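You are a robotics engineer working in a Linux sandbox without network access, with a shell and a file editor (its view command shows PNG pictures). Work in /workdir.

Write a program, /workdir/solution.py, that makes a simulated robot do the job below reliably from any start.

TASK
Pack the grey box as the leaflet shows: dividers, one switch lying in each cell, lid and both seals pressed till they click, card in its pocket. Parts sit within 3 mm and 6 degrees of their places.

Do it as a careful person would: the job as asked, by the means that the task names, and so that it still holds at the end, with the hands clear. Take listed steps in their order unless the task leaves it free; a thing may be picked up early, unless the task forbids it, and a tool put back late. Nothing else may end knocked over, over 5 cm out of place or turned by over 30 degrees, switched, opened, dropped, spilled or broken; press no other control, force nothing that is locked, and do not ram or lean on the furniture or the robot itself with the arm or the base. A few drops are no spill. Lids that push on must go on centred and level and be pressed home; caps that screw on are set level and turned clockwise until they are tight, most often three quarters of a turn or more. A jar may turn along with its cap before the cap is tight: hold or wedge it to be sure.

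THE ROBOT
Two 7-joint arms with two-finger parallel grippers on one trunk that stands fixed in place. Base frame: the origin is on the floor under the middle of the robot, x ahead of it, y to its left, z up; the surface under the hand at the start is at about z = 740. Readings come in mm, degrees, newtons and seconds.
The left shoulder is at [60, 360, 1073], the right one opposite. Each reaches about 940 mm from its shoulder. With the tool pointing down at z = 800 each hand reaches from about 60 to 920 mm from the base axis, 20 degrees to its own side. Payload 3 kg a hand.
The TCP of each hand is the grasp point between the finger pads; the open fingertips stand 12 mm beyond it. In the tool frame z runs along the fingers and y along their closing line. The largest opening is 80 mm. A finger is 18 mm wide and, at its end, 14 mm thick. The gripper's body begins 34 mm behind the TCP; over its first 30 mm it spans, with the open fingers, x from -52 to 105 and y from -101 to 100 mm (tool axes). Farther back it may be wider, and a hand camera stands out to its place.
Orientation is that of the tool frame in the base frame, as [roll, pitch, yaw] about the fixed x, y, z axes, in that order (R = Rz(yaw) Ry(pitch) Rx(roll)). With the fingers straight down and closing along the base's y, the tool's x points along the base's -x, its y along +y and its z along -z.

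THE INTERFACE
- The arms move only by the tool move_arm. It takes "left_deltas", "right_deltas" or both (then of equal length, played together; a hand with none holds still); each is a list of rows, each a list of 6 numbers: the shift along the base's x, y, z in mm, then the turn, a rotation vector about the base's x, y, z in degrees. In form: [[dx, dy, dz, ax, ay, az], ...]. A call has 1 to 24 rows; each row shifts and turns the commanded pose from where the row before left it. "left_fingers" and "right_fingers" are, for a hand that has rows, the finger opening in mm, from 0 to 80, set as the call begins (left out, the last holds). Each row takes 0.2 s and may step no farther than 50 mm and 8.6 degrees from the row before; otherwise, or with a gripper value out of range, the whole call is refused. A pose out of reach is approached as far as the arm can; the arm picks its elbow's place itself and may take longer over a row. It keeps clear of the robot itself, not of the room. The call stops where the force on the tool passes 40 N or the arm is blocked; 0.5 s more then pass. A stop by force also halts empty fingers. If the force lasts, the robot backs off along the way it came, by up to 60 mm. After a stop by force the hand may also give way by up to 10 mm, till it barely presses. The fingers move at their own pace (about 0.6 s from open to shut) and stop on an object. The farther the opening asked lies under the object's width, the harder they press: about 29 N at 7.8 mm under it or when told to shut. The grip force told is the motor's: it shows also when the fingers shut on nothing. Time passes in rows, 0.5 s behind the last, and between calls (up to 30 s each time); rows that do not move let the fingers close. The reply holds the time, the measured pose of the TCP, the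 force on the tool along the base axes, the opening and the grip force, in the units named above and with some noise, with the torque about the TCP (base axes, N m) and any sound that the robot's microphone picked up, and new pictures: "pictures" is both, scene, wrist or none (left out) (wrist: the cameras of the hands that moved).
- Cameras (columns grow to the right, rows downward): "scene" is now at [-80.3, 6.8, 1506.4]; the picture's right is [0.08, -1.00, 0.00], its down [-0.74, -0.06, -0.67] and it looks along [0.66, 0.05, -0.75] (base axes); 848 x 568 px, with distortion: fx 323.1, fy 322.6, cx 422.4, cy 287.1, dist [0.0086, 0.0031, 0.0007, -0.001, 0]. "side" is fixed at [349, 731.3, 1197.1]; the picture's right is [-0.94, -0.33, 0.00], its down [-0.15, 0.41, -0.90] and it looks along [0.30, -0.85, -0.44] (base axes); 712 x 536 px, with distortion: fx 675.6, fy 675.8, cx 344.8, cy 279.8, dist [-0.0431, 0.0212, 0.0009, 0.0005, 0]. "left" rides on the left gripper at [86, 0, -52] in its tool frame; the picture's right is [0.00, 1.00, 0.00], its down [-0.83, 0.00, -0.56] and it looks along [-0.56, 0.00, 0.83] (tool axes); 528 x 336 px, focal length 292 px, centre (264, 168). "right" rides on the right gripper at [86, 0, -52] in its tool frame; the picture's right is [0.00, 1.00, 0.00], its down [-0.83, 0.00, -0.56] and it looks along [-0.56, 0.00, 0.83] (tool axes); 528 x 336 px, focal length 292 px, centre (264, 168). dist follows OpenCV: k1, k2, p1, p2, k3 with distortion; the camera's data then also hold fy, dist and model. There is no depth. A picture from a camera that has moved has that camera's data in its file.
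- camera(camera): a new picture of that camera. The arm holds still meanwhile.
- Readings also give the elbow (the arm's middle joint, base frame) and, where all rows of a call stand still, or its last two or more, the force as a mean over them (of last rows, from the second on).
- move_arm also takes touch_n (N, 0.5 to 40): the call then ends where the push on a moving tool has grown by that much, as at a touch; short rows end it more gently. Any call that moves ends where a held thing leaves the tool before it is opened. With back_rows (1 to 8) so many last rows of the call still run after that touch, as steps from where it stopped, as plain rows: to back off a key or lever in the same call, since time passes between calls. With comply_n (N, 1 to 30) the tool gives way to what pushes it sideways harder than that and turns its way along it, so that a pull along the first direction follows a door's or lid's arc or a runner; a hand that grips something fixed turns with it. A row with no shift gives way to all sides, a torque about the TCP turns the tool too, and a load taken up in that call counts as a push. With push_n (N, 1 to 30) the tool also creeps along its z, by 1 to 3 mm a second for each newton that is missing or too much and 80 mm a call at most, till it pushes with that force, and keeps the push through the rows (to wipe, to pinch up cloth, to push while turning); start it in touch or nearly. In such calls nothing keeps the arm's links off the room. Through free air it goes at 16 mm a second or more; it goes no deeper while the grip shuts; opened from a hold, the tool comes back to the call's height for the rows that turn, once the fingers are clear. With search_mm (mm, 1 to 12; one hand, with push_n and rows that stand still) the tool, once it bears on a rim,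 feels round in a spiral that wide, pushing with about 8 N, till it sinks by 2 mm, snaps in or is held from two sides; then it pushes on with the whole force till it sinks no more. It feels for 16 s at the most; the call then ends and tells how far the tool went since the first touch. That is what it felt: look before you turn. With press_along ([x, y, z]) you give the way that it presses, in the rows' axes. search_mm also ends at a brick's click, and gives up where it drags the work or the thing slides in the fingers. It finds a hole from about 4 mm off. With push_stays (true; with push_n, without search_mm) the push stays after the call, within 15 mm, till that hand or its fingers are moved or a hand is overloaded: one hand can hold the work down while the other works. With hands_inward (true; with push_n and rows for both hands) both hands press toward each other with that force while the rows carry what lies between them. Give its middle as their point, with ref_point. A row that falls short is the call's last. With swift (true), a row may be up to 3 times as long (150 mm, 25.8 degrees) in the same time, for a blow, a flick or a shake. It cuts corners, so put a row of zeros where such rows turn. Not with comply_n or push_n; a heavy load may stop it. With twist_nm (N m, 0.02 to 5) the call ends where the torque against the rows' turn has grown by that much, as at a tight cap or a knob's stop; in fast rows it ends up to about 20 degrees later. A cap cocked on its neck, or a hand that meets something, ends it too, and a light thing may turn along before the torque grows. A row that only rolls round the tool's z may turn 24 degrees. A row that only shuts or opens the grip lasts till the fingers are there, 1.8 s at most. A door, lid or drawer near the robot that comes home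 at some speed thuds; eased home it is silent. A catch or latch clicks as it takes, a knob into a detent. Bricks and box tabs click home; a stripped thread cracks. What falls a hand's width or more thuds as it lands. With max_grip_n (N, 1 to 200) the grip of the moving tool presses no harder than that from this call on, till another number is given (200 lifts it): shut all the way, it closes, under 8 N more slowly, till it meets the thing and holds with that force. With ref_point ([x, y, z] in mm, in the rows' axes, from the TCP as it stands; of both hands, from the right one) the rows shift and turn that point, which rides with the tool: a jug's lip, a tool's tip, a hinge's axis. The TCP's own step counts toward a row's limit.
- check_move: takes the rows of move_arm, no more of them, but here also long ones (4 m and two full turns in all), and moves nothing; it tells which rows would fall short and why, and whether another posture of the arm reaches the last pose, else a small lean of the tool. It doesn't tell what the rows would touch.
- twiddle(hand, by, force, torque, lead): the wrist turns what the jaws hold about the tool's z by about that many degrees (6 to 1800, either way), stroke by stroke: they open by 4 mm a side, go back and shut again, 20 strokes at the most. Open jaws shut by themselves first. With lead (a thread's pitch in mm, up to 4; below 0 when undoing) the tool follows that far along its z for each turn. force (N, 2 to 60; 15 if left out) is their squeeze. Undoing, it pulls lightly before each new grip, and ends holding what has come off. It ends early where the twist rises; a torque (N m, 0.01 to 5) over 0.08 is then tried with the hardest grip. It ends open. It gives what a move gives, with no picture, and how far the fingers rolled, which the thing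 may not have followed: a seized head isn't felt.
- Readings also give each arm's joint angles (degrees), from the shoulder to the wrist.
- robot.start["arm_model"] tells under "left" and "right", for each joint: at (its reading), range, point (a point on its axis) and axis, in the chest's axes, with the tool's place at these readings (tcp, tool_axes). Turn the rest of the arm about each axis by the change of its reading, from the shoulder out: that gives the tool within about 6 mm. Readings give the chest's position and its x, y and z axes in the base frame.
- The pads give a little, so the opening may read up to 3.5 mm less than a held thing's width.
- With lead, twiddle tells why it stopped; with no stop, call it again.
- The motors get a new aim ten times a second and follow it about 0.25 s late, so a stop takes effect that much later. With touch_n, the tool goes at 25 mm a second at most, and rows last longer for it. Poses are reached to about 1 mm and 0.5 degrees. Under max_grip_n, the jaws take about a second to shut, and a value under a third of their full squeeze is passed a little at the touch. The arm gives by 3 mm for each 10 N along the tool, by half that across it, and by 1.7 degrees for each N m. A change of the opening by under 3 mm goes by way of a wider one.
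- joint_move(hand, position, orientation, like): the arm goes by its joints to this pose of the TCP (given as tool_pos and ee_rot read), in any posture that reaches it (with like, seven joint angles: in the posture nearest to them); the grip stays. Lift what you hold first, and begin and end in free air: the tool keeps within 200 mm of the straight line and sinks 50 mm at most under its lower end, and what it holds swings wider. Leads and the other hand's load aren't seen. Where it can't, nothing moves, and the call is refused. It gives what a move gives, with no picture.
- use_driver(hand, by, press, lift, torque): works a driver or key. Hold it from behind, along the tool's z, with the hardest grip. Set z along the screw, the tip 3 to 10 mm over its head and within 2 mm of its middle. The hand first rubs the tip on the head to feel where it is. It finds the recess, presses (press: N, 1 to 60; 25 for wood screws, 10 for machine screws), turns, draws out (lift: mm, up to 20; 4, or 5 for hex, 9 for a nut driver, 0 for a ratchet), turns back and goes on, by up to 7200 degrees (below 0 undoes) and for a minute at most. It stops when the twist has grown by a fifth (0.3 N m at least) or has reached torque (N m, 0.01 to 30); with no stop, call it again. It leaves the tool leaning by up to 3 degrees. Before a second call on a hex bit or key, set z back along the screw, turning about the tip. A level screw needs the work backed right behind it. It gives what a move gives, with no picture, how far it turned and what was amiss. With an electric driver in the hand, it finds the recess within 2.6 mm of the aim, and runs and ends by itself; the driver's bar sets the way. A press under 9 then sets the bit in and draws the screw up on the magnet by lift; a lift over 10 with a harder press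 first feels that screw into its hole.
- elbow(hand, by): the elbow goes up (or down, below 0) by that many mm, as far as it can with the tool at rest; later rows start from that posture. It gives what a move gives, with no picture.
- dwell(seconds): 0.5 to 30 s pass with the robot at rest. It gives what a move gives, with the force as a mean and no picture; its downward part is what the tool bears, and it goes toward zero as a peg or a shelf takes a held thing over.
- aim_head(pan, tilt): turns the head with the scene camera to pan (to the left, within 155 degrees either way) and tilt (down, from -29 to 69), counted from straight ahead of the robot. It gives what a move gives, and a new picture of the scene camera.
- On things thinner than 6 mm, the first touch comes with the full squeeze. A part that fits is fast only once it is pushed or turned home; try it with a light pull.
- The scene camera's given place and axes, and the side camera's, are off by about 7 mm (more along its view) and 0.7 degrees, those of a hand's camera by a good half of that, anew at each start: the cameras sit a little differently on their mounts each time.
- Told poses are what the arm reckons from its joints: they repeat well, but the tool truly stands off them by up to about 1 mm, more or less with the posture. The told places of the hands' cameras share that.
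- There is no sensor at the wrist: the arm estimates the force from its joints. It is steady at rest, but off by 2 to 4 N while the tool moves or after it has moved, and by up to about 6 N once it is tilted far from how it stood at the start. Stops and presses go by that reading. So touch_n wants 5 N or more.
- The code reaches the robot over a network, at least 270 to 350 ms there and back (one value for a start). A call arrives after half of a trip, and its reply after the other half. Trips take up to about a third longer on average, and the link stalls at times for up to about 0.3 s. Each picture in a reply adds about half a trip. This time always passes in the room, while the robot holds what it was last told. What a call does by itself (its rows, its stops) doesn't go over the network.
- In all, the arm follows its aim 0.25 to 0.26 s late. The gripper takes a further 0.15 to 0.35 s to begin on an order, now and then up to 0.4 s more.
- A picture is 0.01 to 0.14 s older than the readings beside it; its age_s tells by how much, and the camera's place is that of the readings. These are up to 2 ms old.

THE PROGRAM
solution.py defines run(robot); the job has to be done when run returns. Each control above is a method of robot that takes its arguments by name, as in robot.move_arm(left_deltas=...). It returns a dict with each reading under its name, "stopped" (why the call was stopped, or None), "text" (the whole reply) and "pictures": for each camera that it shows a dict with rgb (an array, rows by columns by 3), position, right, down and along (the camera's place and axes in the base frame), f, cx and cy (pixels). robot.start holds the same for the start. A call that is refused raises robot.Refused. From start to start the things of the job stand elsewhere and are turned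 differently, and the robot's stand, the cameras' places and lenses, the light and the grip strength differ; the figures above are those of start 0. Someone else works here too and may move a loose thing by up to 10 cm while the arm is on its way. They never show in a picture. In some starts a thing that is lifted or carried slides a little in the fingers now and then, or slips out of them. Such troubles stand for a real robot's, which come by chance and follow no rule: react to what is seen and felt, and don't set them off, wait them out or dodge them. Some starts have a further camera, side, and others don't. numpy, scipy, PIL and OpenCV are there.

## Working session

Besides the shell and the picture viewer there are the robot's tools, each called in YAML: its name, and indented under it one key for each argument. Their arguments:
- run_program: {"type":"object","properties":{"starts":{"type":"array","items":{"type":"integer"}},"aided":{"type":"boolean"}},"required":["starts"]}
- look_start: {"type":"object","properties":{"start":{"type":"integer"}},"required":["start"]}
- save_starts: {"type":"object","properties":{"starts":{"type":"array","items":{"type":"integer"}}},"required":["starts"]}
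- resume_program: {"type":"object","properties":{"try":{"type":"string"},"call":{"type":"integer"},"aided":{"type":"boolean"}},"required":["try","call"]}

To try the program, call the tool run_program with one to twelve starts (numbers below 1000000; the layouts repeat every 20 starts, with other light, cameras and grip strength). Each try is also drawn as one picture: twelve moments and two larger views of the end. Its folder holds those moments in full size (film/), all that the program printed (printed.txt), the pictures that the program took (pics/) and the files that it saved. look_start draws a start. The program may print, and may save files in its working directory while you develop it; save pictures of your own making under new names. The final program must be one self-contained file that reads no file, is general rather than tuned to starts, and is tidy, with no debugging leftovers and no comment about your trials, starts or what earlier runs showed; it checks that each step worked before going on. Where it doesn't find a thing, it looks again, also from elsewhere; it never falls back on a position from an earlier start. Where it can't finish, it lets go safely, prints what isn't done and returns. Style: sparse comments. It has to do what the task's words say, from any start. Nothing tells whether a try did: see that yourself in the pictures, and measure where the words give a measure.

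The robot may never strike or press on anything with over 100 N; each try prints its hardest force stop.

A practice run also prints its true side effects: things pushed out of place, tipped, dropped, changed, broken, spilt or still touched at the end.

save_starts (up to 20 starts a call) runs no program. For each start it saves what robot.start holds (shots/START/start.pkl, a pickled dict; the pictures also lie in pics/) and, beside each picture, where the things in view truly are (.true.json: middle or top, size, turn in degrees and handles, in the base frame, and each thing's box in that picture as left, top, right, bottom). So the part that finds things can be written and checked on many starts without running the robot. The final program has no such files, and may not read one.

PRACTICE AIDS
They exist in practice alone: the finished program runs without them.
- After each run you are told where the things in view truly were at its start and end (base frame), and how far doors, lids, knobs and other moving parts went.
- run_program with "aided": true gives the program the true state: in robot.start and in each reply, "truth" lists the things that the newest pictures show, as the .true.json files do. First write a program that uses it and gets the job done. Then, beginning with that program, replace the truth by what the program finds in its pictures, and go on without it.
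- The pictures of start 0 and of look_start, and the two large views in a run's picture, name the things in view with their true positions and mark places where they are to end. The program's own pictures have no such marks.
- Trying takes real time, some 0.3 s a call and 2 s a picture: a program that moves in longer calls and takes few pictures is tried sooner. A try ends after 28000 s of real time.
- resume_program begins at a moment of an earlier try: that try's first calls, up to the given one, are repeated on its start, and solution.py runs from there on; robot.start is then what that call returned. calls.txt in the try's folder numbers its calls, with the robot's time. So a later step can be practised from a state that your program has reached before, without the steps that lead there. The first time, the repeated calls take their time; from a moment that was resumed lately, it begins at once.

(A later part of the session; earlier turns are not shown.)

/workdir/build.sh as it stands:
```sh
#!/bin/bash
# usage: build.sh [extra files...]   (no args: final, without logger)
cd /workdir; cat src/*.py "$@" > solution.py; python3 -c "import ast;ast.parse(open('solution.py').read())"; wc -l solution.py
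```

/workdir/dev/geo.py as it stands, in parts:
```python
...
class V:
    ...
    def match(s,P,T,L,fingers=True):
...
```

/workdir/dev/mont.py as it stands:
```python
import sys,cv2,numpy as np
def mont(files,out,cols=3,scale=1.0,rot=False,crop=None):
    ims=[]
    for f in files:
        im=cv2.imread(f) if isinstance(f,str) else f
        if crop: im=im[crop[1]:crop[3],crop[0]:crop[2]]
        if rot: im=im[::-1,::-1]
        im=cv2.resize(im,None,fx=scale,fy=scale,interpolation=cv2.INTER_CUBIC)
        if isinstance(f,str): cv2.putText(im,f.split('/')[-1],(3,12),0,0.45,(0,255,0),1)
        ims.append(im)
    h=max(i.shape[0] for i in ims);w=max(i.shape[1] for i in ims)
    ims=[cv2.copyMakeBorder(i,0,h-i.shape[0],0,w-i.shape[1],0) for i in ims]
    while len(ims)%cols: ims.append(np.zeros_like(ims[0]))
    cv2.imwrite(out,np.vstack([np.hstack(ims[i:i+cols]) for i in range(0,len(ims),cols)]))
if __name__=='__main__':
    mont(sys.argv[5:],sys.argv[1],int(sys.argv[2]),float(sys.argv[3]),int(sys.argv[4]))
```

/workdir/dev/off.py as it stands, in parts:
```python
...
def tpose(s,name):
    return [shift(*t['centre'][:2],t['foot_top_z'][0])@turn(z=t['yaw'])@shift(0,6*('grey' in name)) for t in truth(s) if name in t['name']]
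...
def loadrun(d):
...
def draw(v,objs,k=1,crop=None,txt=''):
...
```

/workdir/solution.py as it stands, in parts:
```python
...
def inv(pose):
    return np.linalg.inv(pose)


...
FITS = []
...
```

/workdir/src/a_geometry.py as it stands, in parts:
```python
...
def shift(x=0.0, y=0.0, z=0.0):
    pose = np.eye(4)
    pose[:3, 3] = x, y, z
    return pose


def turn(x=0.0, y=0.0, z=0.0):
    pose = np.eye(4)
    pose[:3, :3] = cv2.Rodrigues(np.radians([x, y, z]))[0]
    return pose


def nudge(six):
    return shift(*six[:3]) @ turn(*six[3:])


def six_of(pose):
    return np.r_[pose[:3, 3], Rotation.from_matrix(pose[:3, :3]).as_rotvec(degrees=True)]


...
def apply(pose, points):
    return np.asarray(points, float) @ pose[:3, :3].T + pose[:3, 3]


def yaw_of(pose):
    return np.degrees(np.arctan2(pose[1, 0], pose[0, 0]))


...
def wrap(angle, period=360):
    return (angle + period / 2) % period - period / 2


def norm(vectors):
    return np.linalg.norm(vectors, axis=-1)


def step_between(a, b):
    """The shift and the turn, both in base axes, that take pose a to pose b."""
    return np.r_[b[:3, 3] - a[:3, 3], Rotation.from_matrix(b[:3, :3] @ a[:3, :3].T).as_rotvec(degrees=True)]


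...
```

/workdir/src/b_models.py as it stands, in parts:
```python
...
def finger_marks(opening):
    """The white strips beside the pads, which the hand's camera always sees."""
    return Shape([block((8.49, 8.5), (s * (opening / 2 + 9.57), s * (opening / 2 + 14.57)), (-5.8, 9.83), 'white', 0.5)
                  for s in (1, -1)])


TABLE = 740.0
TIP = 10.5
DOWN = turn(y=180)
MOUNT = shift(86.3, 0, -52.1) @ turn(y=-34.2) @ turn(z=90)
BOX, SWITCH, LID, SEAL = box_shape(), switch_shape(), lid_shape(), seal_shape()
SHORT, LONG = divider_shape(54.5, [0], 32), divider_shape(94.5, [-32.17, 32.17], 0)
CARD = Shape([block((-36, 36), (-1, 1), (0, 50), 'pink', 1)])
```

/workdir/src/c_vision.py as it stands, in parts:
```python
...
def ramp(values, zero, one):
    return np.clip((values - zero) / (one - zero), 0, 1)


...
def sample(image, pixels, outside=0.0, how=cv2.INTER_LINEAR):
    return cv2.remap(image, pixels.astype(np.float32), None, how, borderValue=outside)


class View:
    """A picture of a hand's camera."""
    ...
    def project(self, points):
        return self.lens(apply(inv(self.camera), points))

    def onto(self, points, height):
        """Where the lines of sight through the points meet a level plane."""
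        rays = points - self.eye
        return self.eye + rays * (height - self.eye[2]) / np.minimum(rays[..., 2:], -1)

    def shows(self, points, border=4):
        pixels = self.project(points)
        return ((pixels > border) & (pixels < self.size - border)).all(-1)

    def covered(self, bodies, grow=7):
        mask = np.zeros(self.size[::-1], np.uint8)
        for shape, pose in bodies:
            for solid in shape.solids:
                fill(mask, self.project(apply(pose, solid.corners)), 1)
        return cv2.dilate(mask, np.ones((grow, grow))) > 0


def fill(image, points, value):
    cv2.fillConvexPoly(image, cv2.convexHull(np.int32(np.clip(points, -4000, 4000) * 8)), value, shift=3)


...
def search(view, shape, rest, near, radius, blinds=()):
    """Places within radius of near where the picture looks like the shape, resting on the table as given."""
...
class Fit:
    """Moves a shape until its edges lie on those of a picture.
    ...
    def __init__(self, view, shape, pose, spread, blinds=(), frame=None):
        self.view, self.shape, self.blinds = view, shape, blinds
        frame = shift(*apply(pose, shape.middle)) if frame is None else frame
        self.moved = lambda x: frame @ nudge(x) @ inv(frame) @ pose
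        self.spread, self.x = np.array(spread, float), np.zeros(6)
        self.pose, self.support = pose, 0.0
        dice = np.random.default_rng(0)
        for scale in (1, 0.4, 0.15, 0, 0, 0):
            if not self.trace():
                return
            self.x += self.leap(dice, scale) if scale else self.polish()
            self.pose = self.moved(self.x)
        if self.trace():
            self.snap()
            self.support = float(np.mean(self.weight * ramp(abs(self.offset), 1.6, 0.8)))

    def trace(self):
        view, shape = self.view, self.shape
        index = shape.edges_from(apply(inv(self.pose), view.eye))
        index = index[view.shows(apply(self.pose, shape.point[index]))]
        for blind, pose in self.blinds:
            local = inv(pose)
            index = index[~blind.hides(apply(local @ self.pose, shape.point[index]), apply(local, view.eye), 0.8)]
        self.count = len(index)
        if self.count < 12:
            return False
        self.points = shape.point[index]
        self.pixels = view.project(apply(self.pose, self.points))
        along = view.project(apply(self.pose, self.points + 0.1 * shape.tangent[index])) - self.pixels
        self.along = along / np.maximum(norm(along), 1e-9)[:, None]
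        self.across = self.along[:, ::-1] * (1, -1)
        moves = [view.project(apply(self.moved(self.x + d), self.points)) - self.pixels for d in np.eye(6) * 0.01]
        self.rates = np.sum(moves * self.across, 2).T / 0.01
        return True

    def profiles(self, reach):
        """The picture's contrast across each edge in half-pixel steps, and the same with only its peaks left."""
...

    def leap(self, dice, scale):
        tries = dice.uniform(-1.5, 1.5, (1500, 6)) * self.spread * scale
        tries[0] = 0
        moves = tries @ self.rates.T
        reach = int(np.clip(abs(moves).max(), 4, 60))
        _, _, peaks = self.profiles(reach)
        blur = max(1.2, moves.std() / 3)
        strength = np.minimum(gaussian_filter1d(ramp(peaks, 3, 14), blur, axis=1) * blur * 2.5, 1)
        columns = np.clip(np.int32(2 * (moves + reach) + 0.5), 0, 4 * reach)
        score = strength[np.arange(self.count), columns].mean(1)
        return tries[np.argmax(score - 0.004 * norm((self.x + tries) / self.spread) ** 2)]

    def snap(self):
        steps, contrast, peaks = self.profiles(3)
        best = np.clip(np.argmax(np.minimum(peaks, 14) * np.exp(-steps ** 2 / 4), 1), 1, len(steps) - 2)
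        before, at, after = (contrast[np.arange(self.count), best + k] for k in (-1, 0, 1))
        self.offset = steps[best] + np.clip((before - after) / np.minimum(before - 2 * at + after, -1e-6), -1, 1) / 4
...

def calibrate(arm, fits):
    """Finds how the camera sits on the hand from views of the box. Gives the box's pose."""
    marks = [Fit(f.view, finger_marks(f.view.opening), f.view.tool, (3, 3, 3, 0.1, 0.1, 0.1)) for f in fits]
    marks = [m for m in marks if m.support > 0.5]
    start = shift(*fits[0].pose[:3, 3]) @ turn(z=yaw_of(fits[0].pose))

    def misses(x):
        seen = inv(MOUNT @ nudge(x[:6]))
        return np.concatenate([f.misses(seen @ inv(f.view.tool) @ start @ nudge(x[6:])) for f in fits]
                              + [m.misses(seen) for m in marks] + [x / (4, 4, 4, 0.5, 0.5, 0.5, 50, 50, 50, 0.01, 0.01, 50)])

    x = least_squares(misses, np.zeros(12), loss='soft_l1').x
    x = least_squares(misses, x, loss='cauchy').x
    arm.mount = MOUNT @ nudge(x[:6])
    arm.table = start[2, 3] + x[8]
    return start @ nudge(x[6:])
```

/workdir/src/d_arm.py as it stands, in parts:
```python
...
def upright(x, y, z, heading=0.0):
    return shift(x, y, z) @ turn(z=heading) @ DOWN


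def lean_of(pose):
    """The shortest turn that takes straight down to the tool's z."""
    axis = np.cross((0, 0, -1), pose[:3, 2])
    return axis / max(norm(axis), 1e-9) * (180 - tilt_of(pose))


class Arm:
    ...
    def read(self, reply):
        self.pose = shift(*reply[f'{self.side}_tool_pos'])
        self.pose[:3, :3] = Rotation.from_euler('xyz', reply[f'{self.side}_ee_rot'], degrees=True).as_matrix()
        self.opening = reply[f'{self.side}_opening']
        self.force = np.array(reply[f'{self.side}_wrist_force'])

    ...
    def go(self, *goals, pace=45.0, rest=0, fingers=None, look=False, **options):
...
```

```bash
cd /workdir && cat >> src/d_arm.py <<'E'

    def look(self, *goals, **options):
        return View(self, self.go(*goals, look=True, **options)['pictures'][self.side])

    def way(self, goal, height):
        """Up, across and down, so that the tool travels at least this high over the table."""
        level = max(self.table + height, min(self.aim[2, 3], goal[2, 3]))
        start, end = (shift(z=max(0, level - pose[2, 3])) @ pose for pose in (self.aim, goal))
        return [start] * int(start[2, 3] > self.aim[2, 3]) + [end] * int(end[2, 3] > goal[2, 3]) + [goal]

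    def feel(self, *goals, force=7.0, pace=5.0):
        """A slow move that ends at a touch; tells whether it did. The next move makes up for the arm's lag."""
        touched = self.go(*goals, pace=pace, touch_n=force)['stopped'] is not None
        note('   feel', touched, step_between(goals[-1], self.pose), self.force)  # dev
        self.aim = self.pose
        return touched

    def grip(self, opening):
        self.go(rest=1, fingers=opening)
        return self.opening

    def press(self, force, seconds=1.0, **options):
        reply = self.go(rest=int(seconds * 5), push_n=force, press_along=[0, 0, -1], **options)
        self.aim = self.pose
        note('   press', self.pose[:3, 3], self.force, reply['stopped'])  # dev
        return reply

    def park(self):
        place = upright(360, 480 * self.sign, TABLE + 270)
        if norm(step_between(self.aim, place)) > 5:
            self.go(*self.way(place, 130))

    def strain(self, pose):
        """A cost that grows toward the end of the arm's reach and of the wrist's turn."""
        axis = pose[:3, 2]
        flange = pose[:3, 3] - 207 * axis - self.shoulder
        along = flange @ axis
        stretch = np.hypot(along, norm(flange - along * axis) - 88)
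        twist = self.twist(pose)[1]
        if not 240 < stretch < 700 or twist > 157:
            return np.inf
        return 6 * ramp(stretch, 620, 700) ** 2 + 3 * ramp(twist, 100, 157) ** 2 + stretch / 500

    def reaches(self, *goals):
        rows = [row for a, b in zip((self.aim,) + goals, goals) for row in self.rows(a, b, 300, 80)]
        reply = self.robot.check_move(**{f'{self.side}_deltas': rows[:24]})
        note('   check', reply.get(f'{self.side} hand would fall short'))  # dev
        return f'{self.side} hand would fall short' not in reply
E
cat > src/e_kinds.py <<'E'


# ---------------------------------------------------------------- how the parts are held

def grips(point, headings, pitches, cost=0.0):
    return [(shift(*point) @ turn(z=heading) @ DOWN @ turn(y=pitch) @ shift(z=-6), cost + abs(pitch) / 6)
            for heading in headings for pitch in pitches]


class Kind:
    """grasps are tool poses in the part's frame, each with a cost; width is what lies between the pads."""

    def __init__(self, name, shape, width, grasps):
        self.name, self.shape, self.width, self.grasps = name, shape, width, grasps


PITCHES = (0, 10, -10, 20, -20, 30, -30)
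SHORT_DIVIDER = Kind('short divider', SHORT, 3, grips((-16, 0, 24), [0], PITCHES[:5]) + grips((16, 0, 24), [180], PITCHES[:5]))
LONG_DIVIDER = Kind('long divider', LONG, 3, grips((-12, 0, 24), [0], PITCHES[:5]) + grips((12, 0, 24), [180], PITCHES[:5]))
DOOR_SWITCH = Kind('switch', SWITCH, 7.4, grips((14.5, -6.1, 19), [0], PITCHES) + grips((14.5, -6.1, 19), [180], PITCHES, 3))
BOX_LID = Kind('lid', LID, 9.5, grips((0, 0, 17), [0, 180], PITCHES[:3]))
PUSH_SEAL = Kind('seal', SEAL, 13.7, grips((0, 0, 21.5), range(0, 360, 15), PITCHES))
KANBAN = Kind('card', CARD, 2, grips((0, 0, 46), [0, 180], PITCHES[:3]))


class Part:
    def __init__(self, kind, pose):
        self.kind, self.shape, self.pose = kind, kind.shape, pose
        self.grasp = None

    @property
    def middle(self):
        return apply(self.pose, self.shape.middle)
E
cat > src/f_bench.py <<'E'


# ---------------------------------------------------------------- what lies where

class Trouble(Exception):
    """A step did not go as it should."""


LYING = (4, 4, 0.6, 0.3, 0.3, 4)


def hand_points(opening):
    """Points on the underside of the fingers, the gripper's body and the camera, in the tool's frame."""
    fingers = [(x, s * (opening / 2 + y), z) for s in (1, -1) for x in (-9, -4.5, 0, 4.5, 9)
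               for y, z in ((0, TIP), (5, TIP), (10, TIP), (14.6, TIP), (18, -13), (23, -21), (28, -29))]
    body = [(x, y, -34) for x in (-32, -16, 0, 16, 32) for y in np.linspace(-101, 101, 21)]
    camera = [(x, y, -34) for x in np.linspace(-52, 105, 17) for y in (-28, -14, 0, 14, 28)]
    return np.array(fingers), np.array(body + camera)


class Bench:
    """The box, the loose parts and the free table, as the hands' cameras have seen them."""

    CELL, CORNER = 2.0, np.array([100.0, -620.0])

    def __init__(self, arms):
        self.arms = arms
        self.box = None
        self.loose, self.packed = [], []
        self.ground = np.dstack(np.meshgrid(np.arange(500), np.arange(620))) * self.CELL + self.CORNER
        self.free = np.zeros(self.ground.shape[:2], bool)

    def bodies(self, but=None):
        known = [(part.shape, part.pose) for part in self.loose if part is not but]
        known += [(shape, self.box @ place) for shape, place in self.packed if shape is not but]
        return known + [(BOX, self.box)] * (but is not BOX)

    def use(self, arm):
        for other in self.arms:
            if other is not arm:
                other.park()

    def overlook(self, arm, x, y, height=300, heading=0.0, **options):
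        """A picture from high up that has the given point of the table near its middle."""
        self.use(arm)
        pose = shift(x, y, TABLE + height - 52) @ turn(z=heading) @ shift(86 - 0.55 * height) @ DOWN
        for _ in range(40):
            if arm.strain(pose) < 8:
                break
            out = (pose[:3, 3] - arm.shoulder)[:2]
            pose = shift(*out / norm(out) * 15 * np.sign(500 - norm(out))) @ pose
        return arm.look(*arm.way(pose, 130), **options)

    def spot(self, view, shape, rest, near, radius, blinds=(), least=0.8):
        """The fits of all things of this shape that the view shows, best first."""
        fits = []
        for score, pose in search(view, shape, rest, near, radius, blinds):
            if score > 0.35:
                ways = (pose, pose @ turn(z=180)) if shape is BOX else (pose,)
                spread = (shape.radius / 20 + 1,) * 2 + (1.5, 0.5, 0.5, 4)
                fit = max((Fit(view, shape, way, spread, [view.fingers, *blinds]) for way in ways), key=lambda f: f.support)
                if fit.support > least and score + fit.support > least + 0.5:
                    fits.append(fit)
        return sorted(fits, key=lambda f: -f.support)

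    def find_box(self, **options):
        for x, y in ((610, -50), (520, -50), (720, -50), (600, 150), (600, -250)):
            view = self.overlook(self.arms[y < 0], x, y, 380, **options)
            fits = self.spot(view, BOX, np.eye(4), (x, y), 300, least=0.7)
            if fits:
                self.box = fits[0].pose
                return
        raise Trouble('the box was not found')

    def calibrate(self, arm):
        self.use(arm)
        fits = []
        for heading, height in ((0, 120), (-75, 140), (-150, 130), (-110, 120), (-35, 140), (40, 130)):
            pose = upright(*self.box[:2, 3], TABLE + height, heading * arm.sign)
            while arm.strain(pose) > 9:
                pose = shift(-10, 5 * arm.sign) @ pose
            view = arm.look(*arm.way(pose, 120), fingers=80)
            fit = max((Fit(view, BOX, self.box @ turn(z=yaw), (7, 7, 5, 0.4, 0.4, 2), [view.fingers]) for yaw in (0, 180)),
                      key=lambda f: f.support)
            note('calib', fit.support, six_of(fit.pose), fit=fit)  # dev
            if fit.support > 0.65:
                fits.append(fit)
                self.box = fit.pose
            else:
                fits = []
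                self.find_box()
            if len(fits) == 3:
                fits = [Fit(f.view, BOX, f.pose @ turn(z=180 * (f.pose[:3, 0] @ fits[0].pose[:3, 0] < 0)),
                            (1, 1, 1, 0.4, 0.4, 0.5), [f.view.fingers]) for f in fits]
                self.box = calibrate(arm, fits)
                note('mount', six_of(inv(MOUNT) @ arm.mount), six_of(self.box))  # dev
                return [f.view for f in fits]
        raise Trouble('the box could not be measured')

    def survey(self):
        self.find_box()
        views = []
        for arm in self.arms[::-1]:
            views += self.calibrate(arm)
            x, y = self.box[:2, 3] + (0, 20 + 160 * arm.sign)
            views += [self.overlook(arm, x + ahead, y) for ahead in (110, -20, -150)]
        for view in views:
            for kind in (BOX_LID, KANBAN, DOOR_SWITCH, PUSH_SEAL):
                self.discover(view, kind)
        for card in self.parts(KANBAN):
            self.read_rack(views, card)
        for view in views:
            self.mark_free(view)

    def parts(self, kind):
        return [part for part in self.loose if part.kind is kind]

    def discover(self, view, kind):
        """Adds the parts of this kind that the view shows and that are not yet known."""
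        near = view.onto(apply(view.camera, (0, 0, 100)), TABLE)
        for fit in self.spot(view, kind.shape, np.eye(4), near, 1.1 * (view.eye[2] - TABLE), self.bodies()):
            part = Part(kind, fit.pose)
            if all(norm(part.middle - other.middle) > kind.shape.radius for other in self.parts(kind)):
                note('found', kind.name, fit.support, six_of(fit.pose), fit=fit)  # dev
                self.loose.append(part)

    def read_rack(self, views, card):
        """The dividers stand in a row behind the card."""
        heading = wrap(yaw_of(card.pose) - yaw_of(self.box), 180) + yaw_of(self.box)
        card.pose = shift(*card.middle[:2], TABLE + 3) @ turn(z=heading)
        for kind, behind in ((SHORT_DIVIDER, 35), (SHORT_DIVIDER, 69), (LONG_DIVIDER, 103)):
            pose = card.pose @ shift(y=behind)
            fits = [Fit(view, kind.shape, pose, (4, 4, 0.5, 0.3, 0.3, 2), [view.fingers, *self.bodies()])
                    for view in views if view.shows(apply(pose, kind.shape.corners)).all()]
            best = max(fits, key=lambda f: f.support * np.sqrt(f.count), default=None)
            note('rack', [(round(f.support, 2), f.count) for f in fits], best.x, fit=best)  # dev
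            if best and best.support > 0.6:
                self.loose.append(Part(kind, best.pose))

    def mark_free(self, view):
        yellow = np.uint8(view.paints['yellow'] > 0.5)
        clear = np.uint8((view.paints['blue'] > 0.5) | view.covered(self.bodies()))
        shown = np.uint8(~view.covered([view.fingers]))
        pixels = view.project(np.insert(self.ground, 2, TABLE, axis=2))
        clear, yellow = (sample(mask * shown, pixels, how=cv2.INTER_NEAREST) for mask in (clear, yellow))
        tape = yellow & ~cv2.dilate(cv2.erode(yellow, np.ones((11, 11))), np.ones((17, 17)))
        self.free |= cv2.morphologyEx(clear | tape, cv2.MORPH_CLOSE, np.ones((5, 5))) > 0

    def heights(self, but=None):
        """A map of how high things stand. What was never seen free is clutter, or at the back a sloping leaflet."""
        x = self.ground[..., 0]
        foot = np.max(x * cv2.morphologyEx(np.uint8(self.free), cv2.MORPH_OPEN, np.ones((9, 9))), axis=1)
        foot = np.maximum(foot, np.median(foot[foot > 0]) - 50)[:, None]
        heights = np.float32(np.where(x > foot, np.minimum(1.75 * (x - foot), 270), 45 * ~self.free))
        solids = [apply(pose, solid.corners) for shape, pose in self.bodies(but) for solid in shape.solids]
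        for corners in sorted(solids, key=lambda c: c[:, 2].max()):
            fill(heights, (corners[:, :2] - self.CORNER) / self.CELL, corners[:, 2].max() - TABLE)
        return heights

    def crowding(self, but=None):
        """Gives a function that tells as a cost how near some points come to the things on the table."""
        heights = self.heights(but)
        layers = np.array([cv2.dilate(heights, cv2.getStructuringElement(cv2.MORPH_ELLIPSE, (size, size)))
                           for size in (1, 3, 5, 9)])

        def cost(points):
            column, row = np.clip(np.int32((points[:, :2] - self.CORNER) / self.CELL + 0.5), 0,
                                  np.array(heights.shape[::-1]) - 1).T
            depths = np.max(layers[:, row, column] + TABLE - points[:, 2], axis=1)
            return ramp(depths, -1.5, 0) @ (40, 10, 3, 1) + max(depths[0], 0)

        return cost

    def track(self, view, part):
        """Measures a loose part anew; tells whether it is still about where it was."""
        blinds = [view.fingers, *self.bodies(part)]
        fit = Fit(view, part.shape, part.pose, (4, 4, 0.6, 1.5, 1.5, 3), blinds)
        note('track', part.kind.name, fit.support, fit.count, fit.x, fit=fit)  # dev
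        if fit.support > 0.65:
            part.pose = fit.pose
        return fit.support > 0.65

    def track_box(self, view):
        fit = Fit(view, BOX, self.box, (3, 3, 1, 0.15, 0.15, 1.5), [view.fingers, *self.bodies(BOX)])
        note('box', fit.support, fit.count, fit.x, fit=fit)  # dev
        if fit.support > 0.6:
            self.box = shift(*apply(fit.pose, (0, 0, 40)) - (0, 0, 40)) @ turn(z=yaw_of(fit.pose))
        return fit.support > 0.6
E
cat > src/g_task.py <<'E'


# ---------------------------------------------------------------- the job

CARRY = 62


def raised(pose, by):
    return shift(z=by) @ pose


class Packer:
    def __init__(self, robot):
        self.arms = [Arm(robot, 'left'), Arm(robot, 'right')]
        self.bench = Bench(self.arms)

    def plans(self, part, goals):
        """Ways to take a part to one of the goal poses, as (cost, arm, grasp, goal), cheapest first."""
        crowding = self.bench.crowding(part)
        fingers, body = hand_points(part.kind.width + 10)
        found = []
        for grasp, cost in part.kind.grasps:
            pick = part.pose @ grasp
            cost += crowding(apply(pick, np.vstack([fingers, body])))
            for arm in self.arms:
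                first = cost + arm.strain(pick)
                if first < np.inf:
                    ends = [(arm.strain(goal @ grasp) + crowding(apply(goal @ grasp, body)), k) for k, goal in enumerate(goals)]
                    last, k = min(ends)
                    found.append((first + last, arm, grasp, k))
        return sorted((plan for plan in found if plan[0] < np.inf), key=lambda plan: plan[0])

    def pick(self, arm, part, grasp):
        bench = self.bench
        bench.use(arm)
        view = arm.look(*arm.way(raised(part.pose @ grasp, 70), 90), fingers=80)
        if not bench.track(view, part):
            raise Trouble('moved')
        bench.mark_free(view)
        arm.go(raised(part.pose @ grasp, 50), fingers=part.kind.width + 10, rest=2)
        if arm.feel(raised(part.pose @ grasp, 15)) or arm.feel(part.pose @ grasp):
            raise Trouble('touched')
        opening = arm.grip(0)
        note('   grip', opening, arm.force)  # dev
        if abs(opening - part.kind.width + 0.5) > 1.3:
            raise Trouble('missed')
        part.grasp = inv(part.pose) @ arm.pose
        arm.go(raised(arm.aim, 20), pace=7)

    def measure(self, view, part):
        fit = Fit(view, part.shape, view.tool @ inv(part.grasp), (2, 1, 2, 1, 2, 1), [view.fingers], view.tool @ shift(z=6))
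        note('held', part.kind.name, fit.support, fit.count, fit.x, view.opening, fit=fit)  # dev
        if fit.support < 0.5:
            raise Trouble('lost')
        part.pose, part.grasp = fit.pose, inv(fit.pose) @ view.tool

    def pack(self, kind, places, insert):
        bench = self.bench
        options = [(plan, part) for part in bench.parts(kind) for plan in self.plans(part, [bench.box @ p for p in places])[:1]]
        (cost, arm, grasp, k), part = min(options, key=lambda o: o[0][0])
        place = places[k]
        note('PLAN', kind.name, [round(o[0][0], 1) for o in options], arm.side, six_of(part.pose), lean_of(part.pose @ grasp))  # dev
        arm.reaches(raised(part.pose @ grasp, 70), part.pose @ grasp, raised(part.pose @ grasp, 70), raised(bench.box @ place @ grasp, 70), bench.box @ place @ grasp)
        self.pick(arm, part, grasp)
        height = CARRY + grasp[2, 3]
        hover = bench.box @ place @ grasp
        hover = raised(hover, TABLE + height - hover[2, 3])
        if kind is BOX_LID:
            hover = shift(-110, 0, 30) @ hover
        view = arm.look(*arm.way(hover, height), pace=30)
        self.measure(view, part)
        bench.track_box(view)
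        insert(arm, part, bench.box @ place)
        view = arm.look(raised(arm.aim, 80))
        part.pose = bench.box @ place
        bench.track_box(view)
        bench.track(view, part)
        note('DONE', six_of(inv(bench.box @ place) @ part.pose))  # dev
        bench.loose.remove(part)
        bench.packed.append((part.shape, inv(bench.box) @ part.pose))

    def lower(self, arm, part, goal, *heights):
        for height in heights:
            if arm.feel(raised(goal @ part.grasp, height)):
                break
        return (arm.pose - goal @ part.grasp)[2, 3]

    def insert_divider(self, arm, part, goal):
        self.lower(arm, part, goal, 48, 39, 28, -3)
        arm.press(12)
        arm.grip(12)

    def insert_switch(self, arm, part, goal):
        self.lower(arm, part, goal @ shift(y=1), 40, 15, -0.3)
        arm.grip(arm.opening + 3.2)

    def insert_lid(self, arm, part, goal):
        arm.go(raised(goal @ part.grasp, 35))
        self.lower(arm, part, goal, 20, 10, -2)
        arm.press(25)
        arm.grip(25)

    def insert_seal(self, arm, part, goal):
        self.lower(arm, part, goal, 25, 16, -1)
        arm.press(15)
        arm.grip(25)

    def insert_card(self, arm, part, goal):
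        self.lower(arm, part, goal, 40, 28, 18, -3)
        arm.grip(8)

    def work(self):
        self.bench.survey()
        for x in (-32.17, 32.17):
            self.pack(SHORT_DIVIDER, [shift(x, 0, 4) @ turn(z=yaw) for yaw in (90, -90)], self.insert_divider)
        self.pack(LONG_DIVIDER, [shift(0, 0, 4) @ turn(z=yaw) for yaw in (0,)], self.insert_divider)
        for y, x in itertools.product((28.25, -28.25), (-64.33, 0, 64.33)):
            self.pack(DOOR_SWITCH, [shift(x, y, 4)], self.insert_switch)
        self.pack(BOX_LID, [shift(0, 0, 33) @ turn(z=yaw) for yaw in (0, 180)], self.insert_lid)
        for x in (-110, 110):
            self.pack(PUSH_SEAL, [shift(x, 0, 24.5) @ turn(z=yaw) for yaw in range(0, 360, 15)], self.insert_seal)
        self.pack(KANBAN, [shift(0, -66.4, 3)], self.insert_card)


def run(robot):
    Packer(robot).work()
E
cat > dev/logger.py <<'E'


# ---- development only
import pickle, time, traceback
np.set_printoptions(precision=2, suppress=True, linewidth=220)
LOG = []; FITS = []; NOTES = []
def note(*a, fit=None):
    NOTES.append(f'{len(LOG) - 1} ' + ' '.join(f'{x:.2f}' if isinstance(x, float) else str(x) for x in a))
    if fit is not None:
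        name = [k for k, v in globals().items() if v is fit.shape]
        FITS.append((fit.view.call, name[0] if name else None, fit.pose, fit.view.arm.mount, NOTES[-1]))
_vinit = View.__init__
def _vi(self, arm, picture):
    _vinit(self, arm, picture); self.call = len(LOG) - 1
View.__init__ = _vi
class Logged:
    def __init__(self, robot):
        self._r = robot; self.start = robot.start; self.Refused = robot.Refused
        self._keep('start', {}, robot.start)
    def _keep(self, name, kw, out):
        o = dict(out)
        o['pictures'] = {k: {**v, 'rgb': cv2.imencode('.png', v['rgb'])[1]} for k, v in (out.get('pictures') or {}).items()}
        LOG.append((name, kw, o))
        extra = {k: v for k, v in out.items() if k not in self.start and k != 'truth' and 'mean force' not in k and 'joints allow' not in k}
        if name != 'check_move' and (extra or out.get('stopped')): note('   !!', out.get('stopped'), extra)
    def __getattr__(self, name):
        def call(**kw):
            out = getattr(self._r, name)(**kw); self._keep(name, kw, out); return out
        return call
_run = run
def run(robot):
    t = time.process_time()
    try:
        _run(Logged(robot))
    except Exception:
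        print(traceback.format_exc()[-700:])
    finally:
        pickle.dump((LOG, FITS), open('log.pkl', 'wb')); open('notes.txt', 'w').write('\n'.join(NOTES) + '\n')
        print('cpu %.0f s, calls %d' % (time.process_time() - t, len(LOG)))
E
cat >> dev/off.py <<'E'
def note(*a,fit=None): print(*[f'{x:.2f}' if isinstance(x,float) else x for x in a])
E
cat > dev/show.py <<'E'
# show.py run scale cols call...   draws logged fits
from off import *
d=sys.argv[1]; k=float(sys.argv[2]); cols=int(sys.argv[3]); LOG,FITS,arms,V,idx=loadrun(d); ims=[]
calls=[]
for a in sys.argv[4:]:
    if '-' in a: lo,hi=map(int,a.split('-')); calls+=[i for i in idx if lo<=i<=hi]
    else: calls.append(int(a))
for i in calls:
    v=V[i]; F=[f for f in FITS if f[0]==i and f[1]]
    if F: v.arm.mount=F[-1][3]
    ims.append(draw(v,[(globals()[f[1]],f[2]) for f in F],k))
mont(ims,'/workdir/pics/a.png',cols)
E
./build.sh dev/logger.py
```

```text
952 solution.py
```

run_program:
  starts: [8]
  aided: true

```text
start 8: the program ran to its end; ended at 46 s after 15 calls; force stops 0; side effects: none; picture: runs/008_start8/film.png
truly, at the start (base frame, mm): grey returnable box middle [546.0, -53.0, 760.0], turned -90.0 degrees; short divider middle [419.0, -148.0, 759.0], turned -90.0 degrees; short divider middle [385.0, -148.0, 759.0], turned -90.0 degrees; long divider middle [453.0, -148.0, 759.0], turned -90.0 degrees; finished switch middle [514.0, 227.0, 751.0], turned -24.0 degrees; finished switch middle [618.0, 204.0, 751.0], turned 29.0 degrees; finished switch middle [762.0, 220.0, 751.0], turned 160.0 degrees; finished switch middle [593.0, 131.0, 751.0], turned 1.0 degrees; finished switch middle [510.0, 137.0, 751.0], turned 71.0 degrees; finished switch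 middle [673.0, 96.0, 751.0], turned 134.0 degrees; pink kanban card middle [350.0, -148.0, 768.0], turned -90.0 degrees; yellow box lid middle [391.0, 91.0, 753.0], turned -84.0 degrees; red push seal middle [680.0, -38.0, 752.0], turned -139.0 degrees; red push seal middle [653.0, -254.0, 752.0], turned 122.0 degrees; white glide track middle [588.0, 323.0, 759.0], turned -90.0 degrees; second cover tip middle [590.0, -464.0, 758.0], slid to 0.0 (shut 0.0, open 4.0)
truly, at the end (base frame, mm): grey returnable box middle [546.0, -53.0, 760.0], turned -90.0 degrees; short divider middle [419.0, -148.0, 759.0], turned -90.0 degrees; short divider middle [385.0, -148.0, 759.0], turned -90.0 degrees; long divider middle [453.0, -148.0, 759.0], turned -90.0 degrees; finished switch middle [514.0, 227.0, 751.0], turned -24.0 degrees; finished switch middle [618.0, 204.0, 751.0], turned 29.0 degrees; finished switch middle [762.0, 220.0, 751.0], turned 160.0 degrees; finished switch middle [593.0, 131.0, 751.0], turned 1.0 degrees; finished switch middle [510.0, 137.0, 751.0], turned 71.0 degrees; finished switch middle [673.0, 96.0, 751.0], turned 134.0 degrees; pink kanban card middle [350.0, -148.0, 768.0], turned -90.0 degrees; yellow box lid middle [391.0, 91.0, 753.0], turned -84.0 degrees; red push seal middle [680.0, -38.0, 752.0], turned -139.0 degrees; red push seal middle [653.0, -254.0, 752.0], turned 122.0 degrees; steel pipe clip middle [360.0, 328.0, 753.0], turned -97.0 degrees; small yellow bin middle [438.0, 328.0, 761.0], turned 3.0 degrees
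truly, parts that move: second cover tip slides from 0 (shut) to 4 (open) mm: 0 at the start, 0 to 0 on the way, 0 at the end
Traceback (most recent call last):
  File "solution.py", line 947, in run
    _run(Logged(robot))
    ~~~~^^^^^^^^^^^^^^^
  File "solution.py", line 913, in run
    Packer(robot).work()
    ~~~~~~~~~~~~~~~~~~^^
  File "solution.py", line 900, in work
    self.bench.survey()
    ~~~~~~~~~~~~~~~~~^^
  File "solution.py", line 710, in survey
    self.read_rack(views, card)
    ~~~~~~~~~~~~~~^^^^^^^^^^^^^
  File "solution.py", line 735, in read_rack
    note('rack', [(round(f.support, 2), f.count) for f in fits], best.x, fit=best)  # dev
                                                                 ^^^^^^
AttributeError: 'NoneType' object has no attribute 'x'

cpu 22 s, calls 16
```

```bash
cd /workdir; d=$(ls -d runs/* | tail -1); cat $d/notes.txt | cut -c1-200
```

```text
3 calib 0.71 [555.63 -56.1  735.48   0.36   0.52  89.86]
4 calib 0.92 [553.53 -48.8  733.94   0.35   0.24  89.91]
5 calib 0.97 [548.12 -49.98 733.98  -0.14   0.34 -90.13]
5 mount [-3.83  5.85 -4.42  2.6   0.94 -0.12] [552.37 -53.47 735.34  -0.14   1.19  89.95]
10 calib 0.95 [552.24 -56.69 739.95  -0.6    0.26  89.46]
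11 calib 0.87 [550.41 -59.62 735.68  -0.27   0.58  89.45]
12 calib 1.00 [549.4  -50.61 740.11  -0.44   0.38 -90.46]
12 mount [ 2.01  0.86 -0.05  0.45  0.45 -0.04] [551.63 -53.31 739.78   0.12   0.12  89.8 ]
15 found seal 0.89 [ 649.62 -250.49  735.82   -0.13   -0.08    0.71]
15 found seal 0.84 [676.25 -39.29 735.31   0.08  -0.     1.73]
15 found switch 0.85 [592.43 131.93 733.32  -0.2   -0.18   2.7 ]
15 found switch 0.84 [664.49  96.47 734.63   0.09  -0.04 135.24]
15 found lid 0.81 [382.97  91.53 733.69   0.82   0.69  96.59]
15 found card 0.83 [ 346.14 -148.19  734.6    -0.12   -0.46   90.21]
15 found switch 0.85 [498.54 135.66 734.33   0.14   0.28  69.97]
15 found switch 0.95 [616.92 203.55 739.55  -0.15  -0.07  28.45]
15 found switch 0.94 [762.43 219.37 738.89  -0.1    0.   159.97]
15 found switch 0.95 [512.92 227.35 739.62  -0.01   0.01 -24.1 ]
15 rack [(0.25, 291)] [ 9.37 -1.18  0.03 -0.01  0.01  1.09]
15 rack [(0.31, 291)] [ 6.72 -2.19  0.02 -0.01 -0.02  0.35]
```

```bash
cd /workdir/dev && cat > t2.py <<'E'
from off import *
LOG,FITS,arms,V,idx=loadrun('008_start8'); print(idx)
B=tpose(8,'grey')[0]; ims=[]
for i in (idx[0],3,4,5,10,11,12):
    for yaw in(0,180):
        f=Fit(V[i],BOX,B@turn(z=yaw),(7,7,5,.4,.4,2),[V[i].fingers]); print(i,yaw,round(f.support,2),f.count,round(f.count*(f.support-.5)),f.x)
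        if not yaw: ims.append(draw(V[i],[(BOX,f.pose)]))
for k in range(3):
    fits=[Fit(V[i],BOX,B,(7,7,5,.4,.4,2),[V[i].fingers]) for i in (3,4,5)]
    for f in fits:
        m=Fit(f.view, finger_marks(f.view.opening), f.view.tool, (3, 3, 3, 0.1, 0.1, 0.1),frame=f.view.tool); print('  mark',m.support,m.x,f.support)
    if k==0: ims.append(draw(f.view,[(m.shape,m.pose)]))
    B=calibrate(arms['right'],fits); print(six_of(inv(MOUNT)@arms['right'].mount),six_of(B))
mont(ims,'/workdir/pics/a.png',3)
E
python3 t2.py
```

```text
[2, 3, 4, 5, 6, 7, 8, 10, 11, 12, 13, 14, 15]
2 0 0.89 845 328 [ 5.6  -2.53 -5.49 -0.01 -0.19 -0.09]
2 180 0.93 698 300 [ 5.55 -2.56 -5.35 -0.01 -0.25 -0.09]
3 0 0.86 833 302 [ 4.85 -1.63 -6.25 -0.14 -0.33 -0.17]
3 180 0.91 676 278 [ 4.76 -1.64 -6.13 -0.17 -0.32 -0.18]
4 0 0.91 527 215 [ 1.92  4.9  -6.71  0.09 -0.41 -0.15]
4 180 0.9 457 184 [ 1.68  4.18 -6.15  0.13 -0.01 -0.09]
5 0 0.97 592 280 [-3.74  3.01 -5.94  0.09  0.22 -0.12]
5 180 0.75 719 180 [-3.71  3.   -5.95  0.07  0.18 -0.11]
10 0 0.88 833 318 [ 0.23 -3.6  -0.12 -0.39 -0.3  -0.49]
10 180 0.95 676 304 [ 0.18 -3.68 -0.03 -0.41 -0.28 -0.5 ]
11 0 0.82 517 163 [-1.61 -6.63 -4.07 -0.24  0.22 -0.43]
11 180 0.87 449 165 [-1.55 -6.77 -4.31 -0.32  0.28 -0.48]
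12 0 1.0 557 277 [-2.38  2.38  0.21  0.07  0.48 -0.5 ]
12 180 0.8 654 195 [-2.36  2.27  0.14  0.09  0.44 -0.51]
  mark 0.5912845241023971 [-4.03 -0.46  2.11  0.01 -0.01 -0.  ] 0.8620814500033186
  mark 0.6983313690646274 [-0.34  1.87  3.78  0.   -0.01 -0.01] 0.9083352840655557
  mark 0.7236001203943129 [-0.11  1.95  3.03  0.02 -0.02 -0.02] 0.972877009002086
[-4.23  5.17 -4.12  2.24  1.21  0.02] [552.32 -53.55 736.37  -1.82  -0.07 -89.83]
  mark 0.8094467223263412 [-3.65 -2.31  3.6   0.01 -0.   -0.03] 0.7391027058361936
  mark 0.8335763593440634 [-3.7  -2.33  3.32 -0.03  0.01  0.01] 0.8927544661881498
  mark 0.8138095295736343 [-3.57 -2.32  3.83 -0.01  0.   -0.01] 0.7474236209571826
[ 0.45  1.07 -7.88  0.52  0.13  0.2 ] [551.92 -53.47 740.01  -0.13  -0.12 -90.33]
  mark 0.8018331129858223 [-0.    0.02 -0.15 -0.02 -0.02  0.01] 0.8595279366167037
  mark 0.8392965054550613 [-0.06  0.   -0.13 -0.01 -0.01  0.02] 0.9106163348266219
  mark 0.8180482475005209 [ 0.05 -0.04  0.35  0.03 -0.01 -0.02] 0.9712629988368733
[ 0.19  0.94 -7.79  0.48  0.2   0.09] [551.93 -53.58 739.95  -0.08  -0.07 -90.18]
```

View /workdir/pics/a.png

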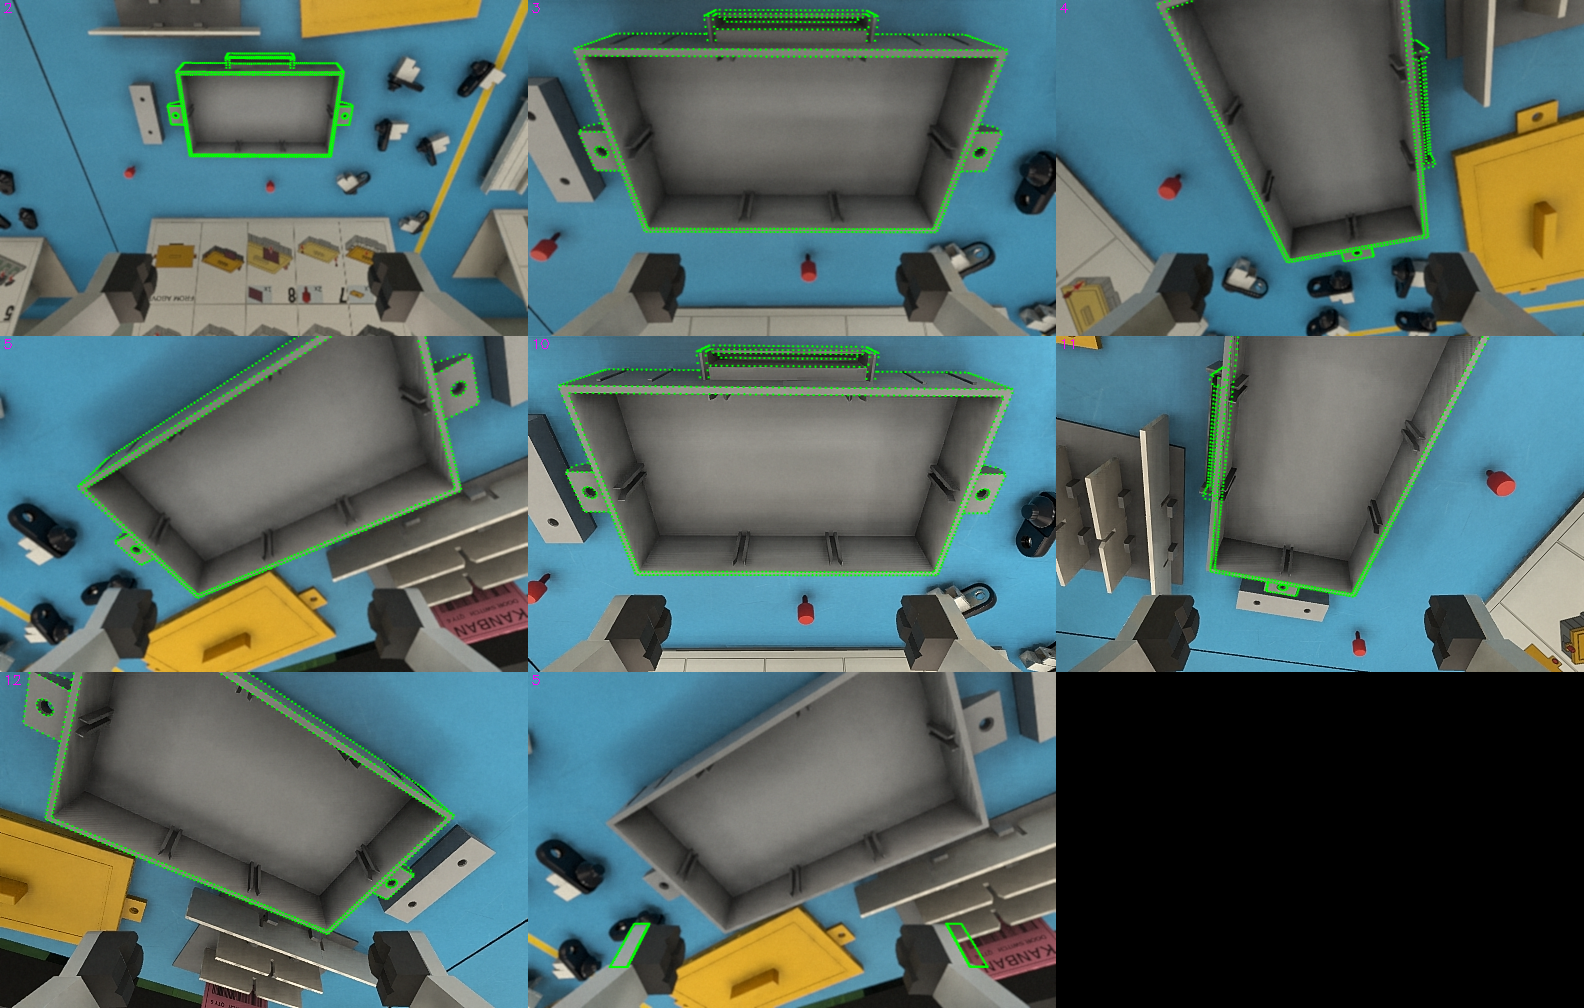

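```bash
cd /workdir && cat > dev/ed.py <<'E'
import re
def sub(f,a,b):
    p='/workdir/src/'+f; s=open(p).read(); assert s.count(a)==1,(f,a,s.count(a)); open(p,'w').write(s.replace(a,b))
def redef(f,name,text):
    """replace a def/class (any indent) by text"""
    p='/workdir/src/'+f; L=open(p).read().split('\n')
    I=[i for i,l in enumerate(L) if re.match(r'\s*(def|class) '+name+r'\b',l)]; assert len(I)==1,(name,I)
    i=I[0]; ind=len(L[i])-len(L[i].lstrip()); j=i+1
    while j<len(L) and (not L[j].strip() or len(L[j])-len(L[j].lstrip())>ind): j+=1
    while not L[j-1].strip(): j-=1
    new=text.strip('\n').split('\n') if text.strip() else []
    if not new:
        while not L[i-1].strip(): i-=1
    open(p,'w').write('\n'.join(L[:i]+new+L[j:]))
E
cd dev && python3 - <<'E'
from ed import *
redef('c_vision.py','leap','''
    def leap(self, dice, scale):
        """The best of many random steps, narrowed down in rounds."""
        reach = int(np.clip(1.5 * scale * np.max(abs(self.rates) @ self.spread), 4, 60))
        peaks = ramp(self.profiles(reach)[2], 3, 14)
        ranges = 3 * np.linalg.svd(self.rates * self.spread, compute_uv=False) / np.sqrt(self.count)
        best = np.zeros((12, 6))
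        for width in scale * np.array([1, 0.4, 0.15]):
            tries = np.vstack([best, np.repeat(best, 120, 0) + dice.uniform(-1.5, 1.5, (1440, 6)) * self.spread * width])
            blur = max(1.2, 1.3 * np.max((np.cumprod(ranges * width) / 1000) ** (1 / np.arange(1, 7))))
            strength = np.minimum(gaussian_filter1d(peaks, blur, axis=1) * blur * 2.5, 1)
            columns = np.clip(np.int32(2 * (tries @ self.rates.T + reach) + 0.5), 0, 4 * reach)
            score = strength[np.arange(self.count), columns].mean(1)
            best = tries[np.argsort(0.004 * norm((self.x + tries) / self.spread) ** 2 - score)[:12]]
        return best[0]
''')
sub('c_vision.py','for scale in (1, 0.4, 0.15, 0, 0, 0):','for scale in (1, 0.25, 0, 0, 0):')
sub('c_vision.py','''    def trace(self):''','''    @property
    def evidence(self):
        return self.count * (self.support - 0.35)

    def trace(self):''')
redef('c_vision.py','calibrate','''
def calibrate(arm, fits):
    """Finds how the camera sits on the hand from views of the box and the fingers. Gives the box's pose."""
    start = shift(*fits[0].pose[:2, 3], TABLE) @ turn(z=yaw_of(fits[0].pose))
    spread = (3, 3, 6, 0.5, 0.5, 0.5, 50, 50, 3, 0.01, 0.01, 50)

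    def misses(x, marks):
        seen = inv(MOUNT @ nudge(x[:6]))
        return np.concatenate([f.misses(seen @ inv(f.view.tool) @ start @ nudge(x[6:])) for f in fits]
                              + [m.misses(seen) for m in marks if m.support > 0.6] + [x / spread])

    x = least_squares(misses, np.zeros(12), loss='soft_l1', args=([],)).x
    arm.mount = MOUNT @ nudge(x[:6])
    marks = [Fit(f.view, finger_marks(f.view.opening), f.view.tool, (0.7, 0.7, 3, 0.1, 0.1, 0.1)) for f in fits]
    note('marks', [(round(m.support, 2), m.x[:3]) for m in marks])  # dev
    x = least_squares(misses, x, loss='soft_l1', args=(marks,)).x
    x = least_squares(misses, x, loss='cauchy', args=(marks,)).x
    arm.mount, arm.table = MOUNT @ nudge(x[:6]), TABLE + x[8]
    return start @ shift(*x[6:9]) @ turn(z=x[11])
''')
sub('f_bench.py',"for way in ways), key=lambda f: f.support)","for way in ways), key=lambda f: f.evidence)")
sub('f_bench.py','''            fit = max((Fit(view, BOX, self.box @ turn(z=yaw), (7, 7, 5, 0.4, 0.4, 2), [view.fingers]) for yaw in (0, 180)),
                      key=lambda f: f.support)
''','''            fit = Fit(view, BOX, self.box, (9, 9, 7, 0.4, 0.4, 1.5), [view.fingers])
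            fit = Fit(view, BOX, fit.pose, (3, 3, 3, 0.5, 0.5, 0.5), [view.fingers])
''')
sub('f_bench.py','''                fits = [Fit(f.view, BOX, f.pose @ turn(z=180 * (f.pose[:3, 0] @ fits[0].pose[:3, 0] < 0)),
                            (1, 1, 1, 0.4, 0.4, 0.5), [f.view.fingers]) for f in fits]
''','')
sub('f_bench.py','''                fits.append(fit)
                self.box = fit.pose
''','''                fits.append(fit)
''')
sub('f_bench.py',"spread = (shape.radius / 20 + 1,) * 2 + (1.5, 0.5, 0.5, 4)","spread = (shape.radius / 20 + 1,) * 2 + (shape.radius / 25, 0.5, 0.5, 4)")
sub('f_bench.py',"                self.box = fits[0].pose\n","                self.box = shift(*view.onto(fits[0].pose[:3, 3], TABLE)) @ turn(z=yaw_of(fits[0].pose))\n")
sub('f_bench.py',"best.x, fit=best)","fit=best)")
E
cd .. && ./build.sh dev/logger.py
```

```text
958 solution.py
```

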